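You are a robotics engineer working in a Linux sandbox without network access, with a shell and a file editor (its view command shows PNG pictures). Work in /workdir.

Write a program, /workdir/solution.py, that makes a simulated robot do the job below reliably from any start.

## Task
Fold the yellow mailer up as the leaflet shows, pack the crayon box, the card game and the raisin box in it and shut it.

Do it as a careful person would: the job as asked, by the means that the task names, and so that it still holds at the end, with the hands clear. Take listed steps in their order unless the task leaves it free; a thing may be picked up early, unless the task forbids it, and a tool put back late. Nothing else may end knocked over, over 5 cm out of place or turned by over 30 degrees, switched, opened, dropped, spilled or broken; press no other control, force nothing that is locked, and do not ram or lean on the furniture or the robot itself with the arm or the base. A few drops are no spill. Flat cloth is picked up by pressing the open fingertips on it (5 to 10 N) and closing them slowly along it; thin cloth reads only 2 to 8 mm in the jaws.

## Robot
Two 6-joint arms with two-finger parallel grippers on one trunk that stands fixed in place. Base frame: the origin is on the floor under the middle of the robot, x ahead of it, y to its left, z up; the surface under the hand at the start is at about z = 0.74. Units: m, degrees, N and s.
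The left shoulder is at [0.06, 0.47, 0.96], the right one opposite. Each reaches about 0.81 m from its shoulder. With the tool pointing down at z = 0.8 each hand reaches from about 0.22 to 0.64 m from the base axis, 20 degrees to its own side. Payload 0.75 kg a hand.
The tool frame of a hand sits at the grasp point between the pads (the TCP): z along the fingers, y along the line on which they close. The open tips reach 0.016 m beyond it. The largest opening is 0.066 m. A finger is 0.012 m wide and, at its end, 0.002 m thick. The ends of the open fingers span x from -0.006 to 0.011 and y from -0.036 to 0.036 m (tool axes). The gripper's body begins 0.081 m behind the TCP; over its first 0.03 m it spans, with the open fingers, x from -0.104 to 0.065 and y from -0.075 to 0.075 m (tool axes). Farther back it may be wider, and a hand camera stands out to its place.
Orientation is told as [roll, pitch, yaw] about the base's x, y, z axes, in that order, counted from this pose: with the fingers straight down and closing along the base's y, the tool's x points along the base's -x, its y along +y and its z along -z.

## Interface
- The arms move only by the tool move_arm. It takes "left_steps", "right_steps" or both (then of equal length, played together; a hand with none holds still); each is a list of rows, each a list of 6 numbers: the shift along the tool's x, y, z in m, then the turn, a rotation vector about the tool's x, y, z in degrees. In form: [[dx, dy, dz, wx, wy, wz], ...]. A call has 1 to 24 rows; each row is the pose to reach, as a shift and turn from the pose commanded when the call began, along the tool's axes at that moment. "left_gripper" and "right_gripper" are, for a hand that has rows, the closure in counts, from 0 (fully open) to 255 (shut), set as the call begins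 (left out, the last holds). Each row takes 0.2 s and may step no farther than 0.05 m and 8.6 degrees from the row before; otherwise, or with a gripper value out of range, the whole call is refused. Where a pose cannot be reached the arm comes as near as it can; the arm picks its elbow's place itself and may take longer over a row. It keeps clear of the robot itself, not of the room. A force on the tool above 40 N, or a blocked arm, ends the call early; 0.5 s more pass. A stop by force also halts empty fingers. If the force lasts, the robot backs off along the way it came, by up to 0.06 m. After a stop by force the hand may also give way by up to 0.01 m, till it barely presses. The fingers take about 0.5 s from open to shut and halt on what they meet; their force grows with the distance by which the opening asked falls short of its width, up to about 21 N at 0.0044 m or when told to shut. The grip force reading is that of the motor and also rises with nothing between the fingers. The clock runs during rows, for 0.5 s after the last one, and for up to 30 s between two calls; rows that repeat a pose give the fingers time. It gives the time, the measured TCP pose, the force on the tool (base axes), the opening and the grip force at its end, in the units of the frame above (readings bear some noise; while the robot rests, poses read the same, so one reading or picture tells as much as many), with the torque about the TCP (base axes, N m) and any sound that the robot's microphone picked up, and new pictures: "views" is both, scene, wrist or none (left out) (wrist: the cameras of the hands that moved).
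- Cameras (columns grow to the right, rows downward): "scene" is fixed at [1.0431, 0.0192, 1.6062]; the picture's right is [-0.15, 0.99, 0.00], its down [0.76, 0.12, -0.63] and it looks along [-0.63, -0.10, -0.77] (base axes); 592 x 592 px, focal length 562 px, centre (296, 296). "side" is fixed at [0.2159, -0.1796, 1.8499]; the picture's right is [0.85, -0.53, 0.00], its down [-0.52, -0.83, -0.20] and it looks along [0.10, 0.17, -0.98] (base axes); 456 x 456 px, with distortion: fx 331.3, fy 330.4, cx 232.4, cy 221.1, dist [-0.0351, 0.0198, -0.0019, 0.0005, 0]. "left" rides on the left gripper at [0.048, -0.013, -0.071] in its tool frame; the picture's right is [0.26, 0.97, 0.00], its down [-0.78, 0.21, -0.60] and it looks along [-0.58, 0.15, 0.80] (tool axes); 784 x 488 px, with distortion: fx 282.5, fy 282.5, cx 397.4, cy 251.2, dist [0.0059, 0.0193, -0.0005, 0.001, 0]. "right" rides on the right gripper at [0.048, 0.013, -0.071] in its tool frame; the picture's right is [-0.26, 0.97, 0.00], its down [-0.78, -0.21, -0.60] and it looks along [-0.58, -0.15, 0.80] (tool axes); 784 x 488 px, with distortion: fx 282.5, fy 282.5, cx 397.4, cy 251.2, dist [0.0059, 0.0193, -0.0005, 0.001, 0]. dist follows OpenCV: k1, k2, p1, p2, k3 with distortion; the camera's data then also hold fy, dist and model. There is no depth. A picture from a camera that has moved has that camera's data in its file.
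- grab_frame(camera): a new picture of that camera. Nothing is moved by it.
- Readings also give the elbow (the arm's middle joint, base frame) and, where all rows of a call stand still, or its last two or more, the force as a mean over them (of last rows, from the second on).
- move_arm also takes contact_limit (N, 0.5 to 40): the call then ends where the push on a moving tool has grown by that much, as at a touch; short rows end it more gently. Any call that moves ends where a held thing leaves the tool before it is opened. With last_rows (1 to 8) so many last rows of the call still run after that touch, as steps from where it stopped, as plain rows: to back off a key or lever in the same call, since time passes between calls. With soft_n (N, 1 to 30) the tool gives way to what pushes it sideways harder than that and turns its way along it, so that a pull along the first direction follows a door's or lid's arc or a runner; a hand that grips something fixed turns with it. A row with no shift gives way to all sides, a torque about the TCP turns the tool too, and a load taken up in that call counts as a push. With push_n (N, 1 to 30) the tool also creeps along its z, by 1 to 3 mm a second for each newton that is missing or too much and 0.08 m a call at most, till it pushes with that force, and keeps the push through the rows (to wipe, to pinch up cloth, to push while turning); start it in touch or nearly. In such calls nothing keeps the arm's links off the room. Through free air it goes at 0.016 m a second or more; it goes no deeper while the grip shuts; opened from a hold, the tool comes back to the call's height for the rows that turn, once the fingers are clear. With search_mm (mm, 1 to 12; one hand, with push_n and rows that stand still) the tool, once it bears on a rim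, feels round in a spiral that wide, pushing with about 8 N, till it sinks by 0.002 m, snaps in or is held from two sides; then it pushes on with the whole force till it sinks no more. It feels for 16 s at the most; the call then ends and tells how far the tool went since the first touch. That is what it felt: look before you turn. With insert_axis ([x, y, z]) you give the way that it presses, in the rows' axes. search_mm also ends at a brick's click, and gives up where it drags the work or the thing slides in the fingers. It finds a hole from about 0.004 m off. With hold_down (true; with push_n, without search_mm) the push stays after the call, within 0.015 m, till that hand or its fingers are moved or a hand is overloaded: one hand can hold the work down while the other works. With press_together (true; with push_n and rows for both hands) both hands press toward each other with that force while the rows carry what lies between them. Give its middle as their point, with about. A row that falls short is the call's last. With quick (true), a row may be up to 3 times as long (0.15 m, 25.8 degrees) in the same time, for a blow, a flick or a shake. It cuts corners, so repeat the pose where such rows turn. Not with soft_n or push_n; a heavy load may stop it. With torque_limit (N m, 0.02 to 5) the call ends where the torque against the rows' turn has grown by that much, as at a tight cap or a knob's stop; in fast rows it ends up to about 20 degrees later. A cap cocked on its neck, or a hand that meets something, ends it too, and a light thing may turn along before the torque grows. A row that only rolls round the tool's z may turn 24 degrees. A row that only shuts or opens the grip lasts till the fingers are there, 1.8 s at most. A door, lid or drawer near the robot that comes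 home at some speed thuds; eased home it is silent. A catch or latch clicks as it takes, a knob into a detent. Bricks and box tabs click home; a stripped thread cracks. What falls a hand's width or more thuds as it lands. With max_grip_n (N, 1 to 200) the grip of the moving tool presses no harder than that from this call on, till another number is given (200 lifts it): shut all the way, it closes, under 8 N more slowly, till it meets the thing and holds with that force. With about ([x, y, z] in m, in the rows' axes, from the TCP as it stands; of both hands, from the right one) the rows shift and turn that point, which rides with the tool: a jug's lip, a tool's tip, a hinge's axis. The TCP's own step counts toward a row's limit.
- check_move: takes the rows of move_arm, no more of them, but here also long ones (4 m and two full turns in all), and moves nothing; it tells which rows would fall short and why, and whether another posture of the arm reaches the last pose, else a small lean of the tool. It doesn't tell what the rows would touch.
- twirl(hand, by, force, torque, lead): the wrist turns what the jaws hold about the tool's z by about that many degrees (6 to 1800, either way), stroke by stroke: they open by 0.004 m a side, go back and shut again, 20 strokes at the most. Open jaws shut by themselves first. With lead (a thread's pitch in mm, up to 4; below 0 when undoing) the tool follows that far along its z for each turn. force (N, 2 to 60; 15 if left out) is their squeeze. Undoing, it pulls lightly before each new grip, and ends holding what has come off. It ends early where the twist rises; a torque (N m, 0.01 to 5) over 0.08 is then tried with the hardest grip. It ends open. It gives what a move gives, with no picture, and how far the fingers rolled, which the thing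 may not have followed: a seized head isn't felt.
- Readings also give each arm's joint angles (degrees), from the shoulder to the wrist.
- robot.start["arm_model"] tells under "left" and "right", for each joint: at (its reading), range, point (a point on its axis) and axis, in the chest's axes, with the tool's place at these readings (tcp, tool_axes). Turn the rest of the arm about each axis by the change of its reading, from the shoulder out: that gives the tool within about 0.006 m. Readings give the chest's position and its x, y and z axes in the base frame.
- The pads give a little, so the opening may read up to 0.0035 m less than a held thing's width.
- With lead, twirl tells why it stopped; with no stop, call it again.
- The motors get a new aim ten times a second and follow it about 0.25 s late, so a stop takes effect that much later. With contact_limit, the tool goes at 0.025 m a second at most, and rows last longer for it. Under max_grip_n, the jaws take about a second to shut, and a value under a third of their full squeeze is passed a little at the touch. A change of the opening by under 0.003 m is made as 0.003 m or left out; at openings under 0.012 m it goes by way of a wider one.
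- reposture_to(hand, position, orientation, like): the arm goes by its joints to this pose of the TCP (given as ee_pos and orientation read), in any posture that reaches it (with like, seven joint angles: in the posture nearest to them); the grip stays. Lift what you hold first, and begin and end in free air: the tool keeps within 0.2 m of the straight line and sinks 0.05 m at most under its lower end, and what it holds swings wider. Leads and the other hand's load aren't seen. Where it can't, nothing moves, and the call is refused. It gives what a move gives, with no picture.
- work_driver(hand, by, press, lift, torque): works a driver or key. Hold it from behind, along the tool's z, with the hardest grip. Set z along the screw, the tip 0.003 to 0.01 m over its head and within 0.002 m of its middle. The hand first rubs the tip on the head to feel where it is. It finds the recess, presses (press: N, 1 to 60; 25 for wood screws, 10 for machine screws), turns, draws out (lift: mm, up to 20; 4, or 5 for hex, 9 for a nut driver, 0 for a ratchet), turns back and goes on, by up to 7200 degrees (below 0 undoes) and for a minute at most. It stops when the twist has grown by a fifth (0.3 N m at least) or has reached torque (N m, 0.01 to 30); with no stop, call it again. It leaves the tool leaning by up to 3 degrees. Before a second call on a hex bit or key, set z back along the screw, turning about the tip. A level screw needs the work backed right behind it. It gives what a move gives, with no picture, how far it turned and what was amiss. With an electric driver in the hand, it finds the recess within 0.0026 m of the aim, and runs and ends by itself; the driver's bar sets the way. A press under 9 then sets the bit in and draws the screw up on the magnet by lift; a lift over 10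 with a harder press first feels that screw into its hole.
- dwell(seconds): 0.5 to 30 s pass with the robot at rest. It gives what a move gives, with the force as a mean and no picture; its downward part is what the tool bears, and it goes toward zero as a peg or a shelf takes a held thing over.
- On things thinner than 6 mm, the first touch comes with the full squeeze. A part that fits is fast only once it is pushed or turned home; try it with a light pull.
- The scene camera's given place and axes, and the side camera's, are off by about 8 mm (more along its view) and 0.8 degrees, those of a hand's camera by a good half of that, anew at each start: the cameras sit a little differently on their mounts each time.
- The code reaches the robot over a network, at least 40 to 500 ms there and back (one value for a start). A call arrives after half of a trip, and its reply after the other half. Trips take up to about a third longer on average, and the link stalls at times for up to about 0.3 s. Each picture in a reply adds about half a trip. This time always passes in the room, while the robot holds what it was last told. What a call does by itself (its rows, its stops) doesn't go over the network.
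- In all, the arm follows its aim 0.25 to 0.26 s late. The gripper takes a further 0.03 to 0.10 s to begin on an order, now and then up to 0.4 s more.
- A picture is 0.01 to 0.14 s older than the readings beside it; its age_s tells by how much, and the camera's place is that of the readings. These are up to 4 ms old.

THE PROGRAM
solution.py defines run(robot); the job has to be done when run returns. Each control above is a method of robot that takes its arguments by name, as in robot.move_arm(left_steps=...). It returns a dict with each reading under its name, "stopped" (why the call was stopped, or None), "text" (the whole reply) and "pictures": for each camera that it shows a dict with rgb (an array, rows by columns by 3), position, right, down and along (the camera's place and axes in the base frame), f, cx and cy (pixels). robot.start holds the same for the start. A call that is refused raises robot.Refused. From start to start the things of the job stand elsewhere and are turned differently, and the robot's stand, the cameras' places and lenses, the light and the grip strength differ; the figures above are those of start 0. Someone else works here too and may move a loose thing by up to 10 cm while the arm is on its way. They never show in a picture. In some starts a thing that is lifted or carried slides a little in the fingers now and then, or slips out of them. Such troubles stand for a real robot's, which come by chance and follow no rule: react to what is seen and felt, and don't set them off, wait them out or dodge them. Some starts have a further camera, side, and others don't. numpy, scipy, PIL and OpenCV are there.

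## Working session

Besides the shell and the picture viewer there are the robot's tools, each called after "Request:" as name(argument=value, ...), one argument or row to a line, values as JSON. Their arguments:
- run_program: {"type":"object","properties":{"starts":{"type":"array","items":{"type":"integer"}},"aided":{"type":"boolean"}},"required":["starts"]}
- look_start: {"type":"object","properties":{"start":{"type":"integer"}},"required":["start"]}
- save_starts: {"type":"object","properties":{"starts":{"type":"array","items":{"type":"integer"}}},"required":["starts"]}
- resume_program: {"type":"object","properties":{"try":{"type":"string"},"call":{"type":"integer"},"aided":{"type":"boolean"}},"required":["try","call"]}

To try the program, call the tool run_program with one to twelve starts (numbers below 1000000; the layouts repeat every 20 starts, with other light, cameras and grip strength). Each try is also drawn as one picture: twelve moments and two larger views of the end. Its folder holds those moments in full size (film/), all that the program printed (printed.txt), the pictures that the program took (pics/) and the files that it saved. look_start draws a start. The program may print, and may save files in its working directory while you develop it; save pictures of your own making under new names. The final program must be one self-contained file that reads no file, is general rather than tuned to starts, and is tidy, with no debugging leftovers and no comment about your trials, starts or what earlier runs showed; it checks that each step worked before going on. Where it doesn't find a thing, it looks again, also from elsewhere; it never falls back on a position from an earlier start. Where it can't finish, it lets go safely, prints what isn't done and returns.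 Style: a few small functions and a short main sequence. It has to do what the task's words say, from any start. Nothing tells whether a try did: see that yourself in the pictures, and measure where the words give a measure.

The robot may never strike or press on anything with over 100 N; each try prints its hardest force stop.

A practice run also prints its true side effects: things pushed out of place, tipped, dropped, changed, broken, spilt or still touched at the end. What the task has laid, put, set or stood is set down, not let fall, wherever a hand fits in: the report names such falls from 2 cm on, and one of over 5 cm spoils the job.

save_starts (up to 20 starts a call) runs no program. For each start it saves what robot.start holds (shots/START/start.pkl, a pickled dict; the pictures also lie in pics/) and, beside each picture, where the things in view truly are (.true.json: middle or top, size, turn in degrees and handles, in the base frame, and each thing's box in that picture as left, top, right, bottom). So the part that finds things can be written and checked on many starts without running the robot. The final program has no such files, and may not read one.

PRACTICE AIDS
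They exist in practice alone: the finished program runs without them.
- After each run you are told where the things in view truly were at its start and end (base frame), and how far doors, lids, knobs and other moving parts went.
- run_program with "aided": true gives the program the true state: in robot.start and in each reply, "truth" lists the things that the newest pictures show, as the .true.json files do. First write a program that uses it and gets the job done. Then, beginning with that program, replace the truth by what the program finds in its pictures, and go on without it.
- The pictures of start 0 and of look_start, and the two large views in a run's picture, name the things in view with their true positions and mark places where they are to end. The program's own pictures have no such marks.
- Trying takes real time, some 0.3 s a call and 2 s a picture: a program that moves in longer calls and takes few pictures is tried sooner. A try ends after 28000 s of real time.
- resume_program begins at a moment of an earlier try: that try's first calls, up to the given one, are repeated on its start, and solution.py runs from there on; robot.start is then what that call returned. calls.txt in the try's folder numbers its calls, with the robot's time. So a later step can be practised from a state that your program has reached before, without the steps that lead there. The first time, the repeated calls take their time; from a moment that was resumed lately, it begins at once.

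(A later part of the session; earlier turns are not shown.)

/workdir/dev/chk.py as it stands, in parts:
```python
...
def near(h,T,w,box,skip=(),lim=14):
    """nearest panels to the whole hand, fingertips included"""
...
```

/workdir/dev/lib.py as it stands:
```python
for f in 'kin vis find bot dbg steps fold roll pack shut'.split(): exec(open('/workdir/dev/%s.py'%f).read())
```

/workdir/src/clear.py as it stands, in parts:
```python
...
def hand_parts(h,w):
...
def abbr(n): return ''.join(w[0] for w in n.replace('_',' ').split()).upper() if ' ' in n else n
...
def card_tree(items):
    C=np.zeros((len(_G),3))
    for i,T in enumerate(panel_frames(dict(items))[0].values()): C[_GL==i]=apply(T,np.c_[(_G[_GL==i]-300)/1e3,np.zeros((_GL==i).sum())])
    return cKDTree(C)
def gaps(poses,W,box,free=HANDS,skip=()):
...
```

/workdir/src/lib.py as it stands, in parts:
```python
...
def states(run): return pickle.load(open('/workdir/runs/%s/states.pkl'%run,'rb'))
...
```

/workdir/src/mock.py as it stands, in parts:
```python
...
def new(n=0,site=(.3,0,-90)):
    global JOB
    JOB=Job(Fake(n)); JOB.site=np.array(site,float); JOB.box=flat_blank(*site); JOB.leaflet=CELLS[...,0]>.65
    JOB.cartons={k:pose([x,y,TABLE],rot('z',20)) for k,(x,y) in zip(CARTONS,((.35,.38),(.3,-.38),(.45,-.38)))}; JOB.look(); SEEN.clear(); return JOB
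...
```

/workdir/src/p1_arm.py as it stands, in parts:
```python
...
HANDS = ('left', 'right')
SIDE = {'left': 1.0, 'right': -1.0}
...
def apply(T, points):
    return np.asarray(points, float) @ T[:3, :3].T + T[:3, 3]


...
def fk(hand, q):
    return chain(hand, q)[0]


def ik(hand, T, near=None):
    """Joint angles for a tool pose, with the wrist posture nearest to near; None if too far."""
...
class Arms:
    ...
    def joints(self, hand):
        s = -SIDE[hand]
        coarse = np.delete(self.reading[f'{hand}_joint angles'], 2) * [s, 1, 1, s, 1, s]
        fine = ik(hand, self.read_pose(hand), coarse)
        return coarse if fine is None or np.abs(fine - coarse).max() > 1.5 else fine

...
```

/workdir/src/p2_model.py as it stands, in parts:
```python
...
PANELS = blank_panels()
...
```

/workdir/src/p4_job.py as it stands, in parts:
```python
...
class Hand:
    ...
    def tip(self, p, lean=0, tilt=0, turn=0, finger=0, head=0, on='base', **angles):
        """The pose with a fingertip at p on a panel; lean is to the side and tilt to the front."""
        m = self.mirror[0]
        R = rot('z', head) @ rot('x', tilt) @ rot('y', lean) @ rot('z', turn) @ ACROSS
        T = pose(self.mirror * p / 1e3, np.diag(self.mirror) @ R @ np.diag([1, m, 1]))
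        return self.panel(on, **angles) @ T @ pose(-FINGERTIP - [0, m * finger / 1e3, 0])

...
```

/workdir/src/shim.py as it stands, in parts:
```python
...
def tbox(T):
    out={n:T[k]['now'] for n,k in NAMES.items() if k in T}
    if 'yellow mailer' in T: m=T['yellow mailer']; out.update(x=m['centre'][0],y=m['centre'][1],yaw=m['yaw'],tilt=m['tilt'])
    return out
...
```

Request:
resume_program(
  try="076_start0",
  call=392,
  aided=true,
)

```text
start 0: the program ran to its end; ended at 1160 s after 58 calls; force stops 1, the hardest at 40 N; side effects: none; picture: runs/077_start0/film.png
truly, at the start (base frame, m): yellow mailer middle [0.373, -0.103, 0.741], turned -65.0 degrees; crayon box middle [0.285, 0.28, 0.748], turned 108.0 degrees; yellow mailer inside top [0.377, -0.101, 0.743], turned -65.0 degrees; card game middle [0.255, -0.371, 0.749], turned 83.0 degrees; raisin box middle [0.454, -0.432, 0.749], turned 100.0 degrees; yellow mailer left outer wall middle [0.318, 0.016, 0.741], turned to -0.0 degrees (shut 90.0, open 0.0); yellow mailer left back ear middle [0.402, 0.043, 0.741], turned to 0.0 degrees (shut 90.0, open 0.0); yellow mailer left wall top middle [0.303, 0.048, 0.741], turned to 0.0 degrees (shut 90.0, open 0.0); yellow mailer left inner wall middle [0.288, 0.08, 0.741], turned to 0.0 degrees (shut 90.0, open 0.0); yellow mailer left front ear middle [0.243, -0.031, 0.741], turned to -0.0 degrees (shut 90.0, open 0.0); yellow mailer back wall middle [0.454, -0.065, 0.741], turned to -0.0 degrees (shut 90.0, open 0.0); yellow mailer left lid wing middle [0.486, 0.073, 0.741], turned to 0.0 degrees (shut 90.0, open 0.0); yellow mailer front wall middle [0.293, -0.14, 0.741], turned to 0.0 degrees (shut 90.0, open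 0.0); yellow mailer lid middle [0.533, -0.028, 0.741], turned to -0.0 degrees (shut 90.0, open 0.0); yellow mailer right back ear middle [0.504, -0.174, 0.741], turned to 0.0 degrees (shut 90.0, open 0.0); yellow mailer right outer wall middle [0.429, -0.221, 0.741], turned to -0.0 degrees (shut 90.0, open 0.0)
truly, at the end (base frame, m): yellow mailer middle [0.406, -0.015, 0.741], turned -83.0 degrees; crayon box middle [0.294, 0.332, 0.748], turned 91.0 degrees; yellow mailer inside top [0.41, -0.014, 0.743], turned -83.0 degrees; card game middle [0.255, -0.371, 0.749], turned 83.0 degrees; raisin box middle [0.454, -0.432, 0.749], turned 100.0 degrees; yellow mailer right inner wall middle [0.42, -0.123, 0.812], turned to 50.6 degrees (shut 90.0, open 0.0); yellow mailer right wall top middle [0.424, -0.152, 0.795], turned to 52.9 degrees (shut 90.0, open 0.0); yellow mailer right front ear middle [0.382, -0.114, 0.776], turned to 88.6 degrees (shut 90.0, open 0.0); yellow mailer left inner wall middle [0.381, 0.185, 0.751], turned to 12.4 degrees (shut 90.0, open 0.0); yellow mailer left front ear middle [0.357, 0.08, 0.776], turned to 79.4 degrees (shut 90.0, open 0.0); yellow mailer right outer wall middle [0.421, -0.133, 0.767], turned to 50.4 degrees (shut 90.0, open 0.0); yellow mailer left wall top middle [0.386, 0.151, 0.742], turned to 3.4 degrees (shut 90.0, open 0.0); yellow mailer left outer wall middle [0.39, 0.115, 0.742], turned to 0.1 degrees (shut 90.0, open 0.0); yellow mailer left back ear middle [0.454, 0.09, 0.781], turned to 83.3 degrees (shut 90.0, open 0.0); yellow mailer front wall middle [0.345, -0.022, 0.773], turned to 81.0 degrees (shut 90.0, open 0.0); yellow mailer right back ear middle [0.478, -0.103, 0.781], turned to 85.8 degrees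 (shut 90.0, open 0.0)
truly, parts that move: yellow mailer left outer wall turns from 90 (shut) to 0 (open) degrees: -0 at the start, -0 to 3.3 on the way, 0.1 at the end; yellow mailer left back ear turns from 90 (shut) to 0 (open) degrees: 0 at the start, 0 to 163.2 on the way, 83.3 at the end; yellow mailer left wall top turns from 90 (shut) to 0 (open) degrees: 0 at the start, 0 to 18.8 on the way, 3.4 at the end; yellow mailer left inner wall turns from 90 (shut) to 0 (open) degrees: 0 at the start, 0 to 35.9 on the way, 12.4 at the end; yellow mailer left front ear turns from 90 (shut) to 0 (open) degrees: -0 at the start, -75.2 to 153.3 on the way, 79.4 at the end; yellow mailer back wall turns from 90 (shut) to 0 (open) degrees: -0 at the start, -0 to 91.4 on the way, 46 at the end; yellow mailer left lid wing turns from 90 (shut) to 0 (open) degrees: 0 at the start, 0 to 0 on the way, 0 at the end; yellow mailer front wall turns from 90 (shut) to 0 (open) degrees: 0 at the start, 0 to 160.1 on the way, 81 at the end
locking the right wall: stopped in row 2 (right hand): the held thing left the tool; the commanded pose is now the measured one
FAILURE locking the right wall did not work
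```

```bash
cd /workdir/src; ./tr 077_0 393 600 190 | grep -v -E 'renew|MISHAP'
```

```text
396 hold_down:3 l[-2,9,11] | front=92 @406,-11,-89 
397 bear:1 l[1,-6,-3] | front=87 
398 approach:1 r[-1,2,-2]w50.1 | front=86 
399 approach:2 r[-1,0,-2] | @407,-11,-89 
400 crease_top:11 r[0,4,3]
401 crease_top:12 l[1,-7,-3] r[1,3,1]
402 crease_top:13 l[1,-10,-3] r[-1,0,3] | front=85 RO=10 RT=7 RI=17 
403 crease_top:14 l[1,-10,-3] r[-2,2,6] | RO=24 RT=6 RI=15 
404 crease_top:15 l[1,-9,-3] r[-1,1,5]w2.4 | RO=43 RT=-4 RI=6 
405 pinch:1 r[-1,1,5]w2.4
406 crease_top:18 l[1,-11,-3] r[4,-7,-5] | front=84 RO=23 RT=35 RI=10 @404,-13,-91 
407 crease_top:18 l[1,-11,-4] r[1,-5,-2] | RO=15 RT=60 @405,-13,-90 
408 crease_top:18 l[1,-11,-4] r[3,-4,-1] | RO=6 RT=83 RI=11 @405,-12,-90 
409 crease_top:18 l[1,-11,-4] r[4,-3,0] | RO=-0 RT=93 RI=19 @406,-12,-90 
410 crease_top:18 l[1,-11,-4] r[4,-2,0] | RFE=99 RT=106 RI=22 
411 crease_top:19 | front=83 RFE=100 RT=108 RI=20 
412 crease_top:20 l[2,-10,-4] r[0,0,7] | front=85 LO=1 RFE=93 RO=42 RT=54 RI=8 @407,-11,-89,t1 
413 crease_top:21 l[2,-8,-3] r[-2,-1,7] | front=86 RO=72 RT=38 RI=7 @407,-12,-89,t1 
414 crease_top:22 l[0,-12,-4] r[3,-1,1] | front=83 RO=34 RT=58 @407,-12,-89 
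415 crease_top:23 r[5,1,1]w20.4 | front=82 RO=33 RI=10 
416 crease_top:24 l[0,-12,-4] r[8,0,2]
418 withdraw:10 l[-2,3,3] | front=79 @407,-12,-90 
422 look front=82(79) back=41(42) RO=33(33) RT=64(58) RI=6(10) @403,-11,-90.0 (407,-12,-90)
422 locking the right wall t=1102
425 take_back_ear:3 l[1,1,4]
426 pinch:1 l[0,1,4]w2.1 | LBE=88 @407,-13,-90 
427 stand_back:5 l[0,0,-1] | back=59 LBE=89 @407,-12,-89 
428 stand_back:5 l[1,-1,-1] | back=73 LBE=88 @408,-12,-89 
429 stand_back:5 l[1,-1,-1] | back=87 LBE=87 LO=0 @408,-12,-88 
432 look front=81(79) back=86(87) @404,-9,-88.9 (408,-12,-88)
433 approach:1 r[1,5,0]w32.4 | LFE=88 
435 wrap_side:10 l[4,0,-2] r[5,5,1] | LBE=88 RO=45 RT=102 RI=11 @411,-9,-87 
436 wrap_side:11 l[3,-1,-3] r[-3,-2,-1] | LBE=90 RBE=90 RO=90 RT=64 RI=14 @408,-8,-89 
437 wrap_side:12 l[3,-1,-3] r[-2,-4,1] | RFE=95 RO=88 RT=76 RI=21 
438 wrap_side:13 l[3,-1,-4] r[-2,-4,0] | LBE=89 RFE=91 RO=89 RT=71 RI=69 
439 wrap_side:14 l[4,-2,-4] r[8,17,15] | LFE=81 LBE=86 RFE=89 RT=70 RI=85 @415,-10,-85 
440 wrap_side:15 l[4,-2,-4] r[6,20,24] | RI=84 
441 wrap_side:17 l[4,-2,-4] r[2,21,24]w24.9 | RI=88 
442 wrap_side:17 l[4,-2,-4] r[2,17,19]w16.5 | RFE=90 RT=67 RI=104 
442 STOP wrap_side:17 stopped in row 2 (right hand): the held thing left the tool; the commanded pose is now the measured one []
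443 withdraw:10 l[-1,-3,-1] r[-1,2,4] | front=81 back=91 lid=-1 LFE=79 LBE=83 LO=3 RFE=89 @413,-15,-84,t3 
444 withdraw:9 l[-2,1,3]w17.1 | back=46 LO=0 RT=53 RI=51 @406,-15,-83 
445 withdraw:10 l[-2,4,5] | RBE=86 RO=50 
450 look front=83(81) back=45(46) LFE=91(79) RO=50(50) RT=50(53) RI=54(51) @403,-13,-83.3 (406,-15,-83)
450 FAILURE locking the right wall did not work
450 FAILURE locking the right wall did not work
450 end t=1160 real=198 cpu=13
```

```bash
cd /workdir/src; cat > q.py <<'E'
# q.py run a b hand : joint lags and forces, plus clearances to the true card
from lib import *
exec(open('shim.py').read().split('def who')[0])
S=states(sys.argv[1].replace('_','_start'))
for n in sorted(S):
    if int(sys.argv[2])<=n<=int(sys.argv[3]):
        s=S[n]; r=s['reading']; t=tbox(s['truth']); b={**s['job']['box'],**{k:t[k] for k in t if k!='tilt'}}
        Q={h:np.delete(r[h+'_joint angles'],2)*[-SIDE[h],1,1,-SIDE[h],1,-SIDE[h]] for h in HANDS}
        for h in HANDS:
            if h[0] not in sys.argv[4]: continue
            a=s['arm'][h]; q=Q[h]; T=fk(h,q+a['offset']); p,names=hand_parts(h,round(r[h+'_width']*1e3)); d,i=card_tree(tuple(b.items())).query(apply(T,p),distance_upper_bound=.008); near={}
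            for k in np.argsort(-d):
                if d[k]<1: near[names[k]+'~'+abbr(list(PANELS)[_GL[i[k]]])]=round(d[k]*1e3)
            print(n,h[0],'q',q.round(),'q-cmd',q-ik(h,a['command'],q),'F',r[h+'_contact_force'],near)
E
python q.py 077_0 437 441 r; python q.py 076_5 461 463 r; python q.py 076_0 449 450 r;  python q.py 076_12 528 529 r; python q.py 077_0 396 397 l
```

```text
Traceback (most recent call last):
  File "/workdir/src/q.py", line 13, in <module>
    if d[k]<1: near[names[k]+'~'+abbr(list(PANELS)[_GL[i[k]]])]=round(d[k]*1e3)
                                                   ^^^
NameError: name '_GL' is not defined
Traceback (most recent call last):
  File "/workdir/src/q.py", line 13, in <module>
    if d[k]<1: near[names[k]+'~'+abbr(list(PANELS)[_GL[i[k]]])]=round(d[k]*1e3)
                                                   ^^^
NameError: name '_GL' is not defined
Traceback (most recent call last):
  File "/workdir/src/q.py", line 13, in <module>
    if d[k]<1: near[names[k]+'~'+abbr(list(PANELS)[_GL[i[k]]])]=round(d[k]*1e3)
                                                   ^^^
NameError: name '_GL' is not defined
Traceback (most recent call last):
  File "/workdir/src/q.py", line 13, in <module>
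    if d[k]<1: near[names[k]+'~'+abbr(list(PANELS)[_GL[i[k]]])]=round(d[k]*1e3)
                                                   ^^^
NameError: name '_GL' is not defined
Traceback (most recent call last):
  File "/workdir/src/q.py", line 13, in <module>
    if d[k]<1: near[names[k]+'~'+abbr(list(PANELS)[_GL[i[k]]])]=round(d[k]*1e3)
                                                   ^^^
NameError: name '_GL' is not defined
```

```bash
cd /workdir/src; sed -i 's/^from lib import \*/from lib import *; from lib import _GL/' q.py; python q.py 077_0 437 441 r; python q.py 076_5 461 463 r; python q.py 076_0 449 450 r;  python q.py 076_12 528 529 r; python q.py 077_0 396 397 l
```

```text
437 r q [ 42.  28. 109.  50.  20.  -9.] q-cmd [-0.2  1.1  0.9 -0.6  0.3  0.4] F [-1.3, -1.3, -1.8] {'tip~RI': 1, 'tip~RO': 0}
438 r q [49. 33. 96. -2. 32. 46.] q-cmd [-0.  -0.1  0.5  0.2 -0.1  0. ] F [-3.0, -3.6, 4.5] {'fing~RT': 8, 'd405~lid': 4, 'tip~RI': 3, 'fing~RO': 7, 'd405~RW': 2, 'd405~tuck': 7, 'tip~RO': 2}
439 r q [ 50.  38.  87. -15.  44.  64.] q-cmd [-2.2 -1.5  0.2 -0.4 -0.7  4.5] F [-4.8, -12.7, 16.1] {'tip~RO': 6, 'tip~RI': 2, 'd405~RW': 2, 'fing~RT': 5, 'fing~RO': 5, 'd405~lid': 3}
440 r q [ 50.  38.  87. -16.  43.  65.] q-cmd [-2.2 -2.6 -0.6 -1.  -0.8  5. ] F [-5.3, -13.7, 26.1] {'tip~RI': 3, 'tip~RO': 2, 'd405~lid': 3, 'fing~RT': 2, 'd405~tuck': 7, 'd405~RW': 1, 'fing~RO': 2}
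441 r q [ 50.  38.  87. -16.  43.  64.] q-cmd [-1.9 -1.6 -1.  -0.4 -0.6  5.4] F [1.1, -3.5, 21.5] {'tip~RO': 1, 'tip~RI': 3, 'fing~RT': 2, 'd405~tuck': 7, 'd405~lid': 4, 'd405~RW': 1, 'fing~RO': 1}
461 r q [ 57.  31. 101. -26.  29.  85.] q-cmd [ 0.1 -0.1  0.5 -0.2 -0.1  0. ] F [-3.6, -5.7, 4.8] {'tip~RI': 3, 'tip~RO': 1, 'd405~tuck': 3, 'tip~RT': 6, 'd405~RW': 4, 'd405~lid': 3}
462 r q [ 58.  38.  90. -28.  45.  91.] q-cmd [-1.8 -0.4 -0.1 -0.2  0.2  4.3] F [-4.2, -12.1, 10.5] {'fing~RO': 6, 'tip~RO': 6, 'tip~RI': 4, 'd405~lid': 2, 'fing~RT': 7, 'd405~tuck': 1, 'd405~RW': 2}
463 r q [ 58.  37.  91. -28.  44.  92.] q-cmd [-0.7 -0.7 -0.7 -0.3 -0.4  4.3] F [2.4, 1.5, 9.7] {'tip~RO': 0, 'tip~RI': 4, 'fing~RT': 1, 'd405~tuck': 1, 'd405~lid': 3, 'd405~RW': 2, 'fing~RO': 2, 'tip~RBE': 2}
449 r q [ 62.  39.  89. -28.  45.  89.] q-cmd [ 0.   0.2 -0.2 -0.2  0.2  0.1] F [0.0, 1.2, 4.1] {'d405~lid': 3, 'tip~RI': 3, 'tip~RO': 1, 'd405~RW': 2, 'fing~RT': 2, 'd405~tuck': 6, 'fing~RO': 0}
450 r q [ 62.  38.  91. -29.  44.  90.] q-cmd [ 0.4  0.1 -0.7 -0.3  0.   0.5] F [2.6, 6.4, 9.9] {'d405~RW': 2, 'tip~RI': 2, 'd405~lid': 1, 'fing~RI': 7, 'tip~RO': 1, 'fing~RT': 2, 'd405~tuck': 4, 'fing~RO': 2}
528 r q [ 59.  38.  91. -24.  45.  85.] q-cmd [-0.   0.1  0.3 -0.2 -0.3  0.2] F [-1.5, -1.7, 3.7] {'d405~lid': 2, 'tip~RI': 1, 'tip~RO': 3, 'd405~RW': 3, 'fing~RT': 3, 'fing~RO': 3}
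529 r q [ 58.  38.  92. -24.  44.  86.] q-cmd [ 0.   0.4 -0.4 -0.4 -0.1  0.8] F [4.0, 7.4, 6.1] {'d405~RW': 1, 'tip~RO': 1, 'fing~RT': 2, 'd405~lid': 1, 'tip~RI': 1, 'fing~RO': 1, 'fing~RFE': 2, 'fing~RI': 1}
396 l q [ -51.   42.   91.   -4.   17. -128.] q-cmd [ 0.5 -0.2  0.6  0.4  0.1 -0.1] F [-5.0, 9.0, 12.3] {'fing~LFE': 8, 'rail~front': 7}
397 l q [ -51.   42.   91.   -3.   18. -130.] q-cmd [-0.6 -0.8 -0.8 -0.2 -0.5 -1.5] F [-1.0, -0.9, 19.6] {'tip~base': 5, 'fing~LFE': 5, 'rail~front': 7}
```

View /workdir/start0/pics/000_right.png

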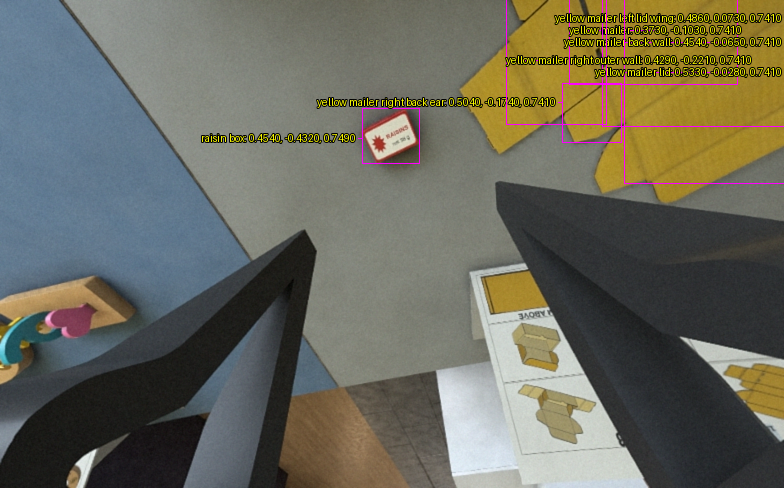

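```bash
cd /workdir/src
cat > t.py <<'E'
exec(open('mock.py').read().split("if __name__")[0]); np.set_printoptions(suppress=True,precision=0,linewidth=170)
j=new(0,(.4,0,-90)); h=j.hands['right']; j.box.update({'back':88,'front':86,'left back_ear':88,'right back_ear':88,'left front_ear':88,'right front_ear':88})
for tilt in (0,6,14):
  for u,z,lean in ((185,40,55),(150,28,55),(130,45,45),(101,55,40),(101,50,32),(101,42,22),(101,30,8),(101,12,0)):
    out=[]
    for turn in (0,-25,-45):
        T=h.tip((u,-8,z),lean,tilt,turn,18); q=ik('right',T)
        g=gaps({'right':T},{'right':36},j.box,['right'],('tip','fing'))
        out.append('%s %s'%(q[3:],{k:round(v) for k,v in g.items() if v<20} or ''))
    print(tilt,(u,z,lean),*out)
E
python t.py
```

```text
0 (185, 40, 55) [ 88.  50. 125.]  [ 87.  51. 151.]  [ 86.  51. 172.] 
0 (150, 28, 55) [ 93.  48. 125.]  [ 91.  48. 151.]  [ 91.  48. 172.] 
0 (130, 45, 45) [ 77.  38. 147.]  [ 76.  39. 173.]  [  75.   39. -167.] 
0 (101, 55, 40) [ 64.  35. 165.] {'r.cam~RW': 8} [  63.   36. -169.] {'r.rail~RW': 13} [  63.   36. -149.] {'r.rail~RW': 4}
0 (101, 50, 32) [  46.   34. -177.] {'r.cam~RW': 8} [  45.   35. -151.] {'r.rail~RW': 5} [  45.   36. -132.] {'r.rail~RW': 3}
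0 (101, 42, 22) [  26.   39. -156.] {'r.cam~RW': 7} [  26.   39. -131.] {'r.rail~lid': 3} [  26.   40. -112.] {'r.rail~RW': 3}
0 (101, 30, 8) [   7.   50. -137.] {'r.cam~RW': 7} [   7.   51. -112.] {'r.rail~lid': 2} [  7.  51. -93.] {'r.rail~RW': 2}
0 (101, 12, 0) [   0.   57. -130.] {'r.cam~lid': 7} [   0.   58. -106.] {'r.rail~lid': 2} [  0.  59. -87.] {'r.rail~lid': 2}
6 (185, 40, 55) [ 95.  48. 115.]  [ 93.  49. 141.]  [ 92.  49. 162.] 
6 (150, 28, 55) [100.  46. 114.]  [ 98.  46. 141.]  [ 97.  46. 162.] 
6 (130, 45, 45) [ 86.  34. 135.]  [ 84.  34. 162.]  [  83.   35. -177.] 
6 (101, 55, 40) [ 71.  29. 156.]  [  69.   30. -178.]  [  68.   30. -158.] {'r.rail~RW': 9}
6 (101, 50, 32) [ 49.  27. 179.]  [  47.   28. -155.]  [  47.   29. -136.] {'r.rail~RW': 3}
6 (101, 42, 22) [  23.   31. -154.]  [  22.   32. -129.] {'r.cam~RW': 13} [  23.   32. -110.] {'r.rail~RW': 1}
6 (101, 30, 8) [   1.   43. -132.]  [   1.   44. -107.] {'r.cam~RW': 13} [  1.  45. -88.] {'r.rail~lid': 0}
6 (101, 12, 0) [  -6.   51. -125.]  [  -6.   52. -101.] {'r.rail~lid': 12} [ -6.  52. -81.] {'r.rail~lid': 1}
14 (185, 40, 55) [105.  47. 100.]  [103.  47. 127.]  [102.  47. 148.] 
14 (150, 28, 55) [110.  45.  99.]  [108.  45. 126.]  [107.  45. 147.] 
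14 (130, 45, 45) [101.  30. 116.]  [ 99.  30. 144.]  [ 97.  30. 165.] 
14 (101, 55, 40) [ 86.  22. 137.]  [ 83.  22. 164.]  [  82.   23. -175.] 
14 (101, 50, 32) [ 56.  17. 169.]  [  54.   18. -164.]  [  53.   19. -144.] 
14 (101, 42, 22) [  14.   21. -147.]  [  15.   22. -123.]  [  15.   22. -105.] {'r.rail~RW': 11}
14 (101, 30, 8) [ -10.   36. -121.]  [-10.  36. -97.]  [ -9.  37. -78.] {'r.rail~lid': 9}
14 (101, 12, 0) [ -16.   44. -114.]  [-16.  45. -91.]  [-16.  45. -72.] {'r.rail~lid': 8}
```

```bash
cd /workdir; ls; ls src dev; wc -l src/*.py
```

```text
dev
pics
runs
shots
solution.py
src
start0
v
dev:
010_start2.seen
010_start3.seen
an.py
avg.npy
bot.py
chk.py
dbg.py
e1.py
e2.py
e_roll.py
ex.py
find.py
fits.pkl
fold.py
kin.py
last
lib.py
mk
mont
p6_076.py
pack.py
roll.py
shut.py
steps.py
t.py
t2.py
t3.py
t4.py
t5.py
truth.pkl
vis.py
vis0.py

src:
clear.py
e.py
ed.py
leaf.pkl
lg
lib.py
mk
mock.py
mocklay.py
p1_arm.py
p2_model.py
p3_vision.py
p4_job.py
p5_move.py
p6_fold.py
q.py
shim.py
t.py
t_items.py
t_look.py
t_mask.py
tr
   32 src/clear.py
   10 src/e.py
    8 src/ed.py
   19 src/lib.py
   62 src/mock.py
   30 src/mocklay.py
  333 src/p1_arm.py
   93 src/p2_model.py
  301 src/p3_vision.py
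  201 src/p4_job.py
  276 src/p5_move.py
  417 src/p6_fold.py
   14 src/q.py
   81 src/shim.py
   10 src/t.py
   22 src/t_items.py
   32 src/t_look.py
   17 src/t_mask.py
 1958 total
```

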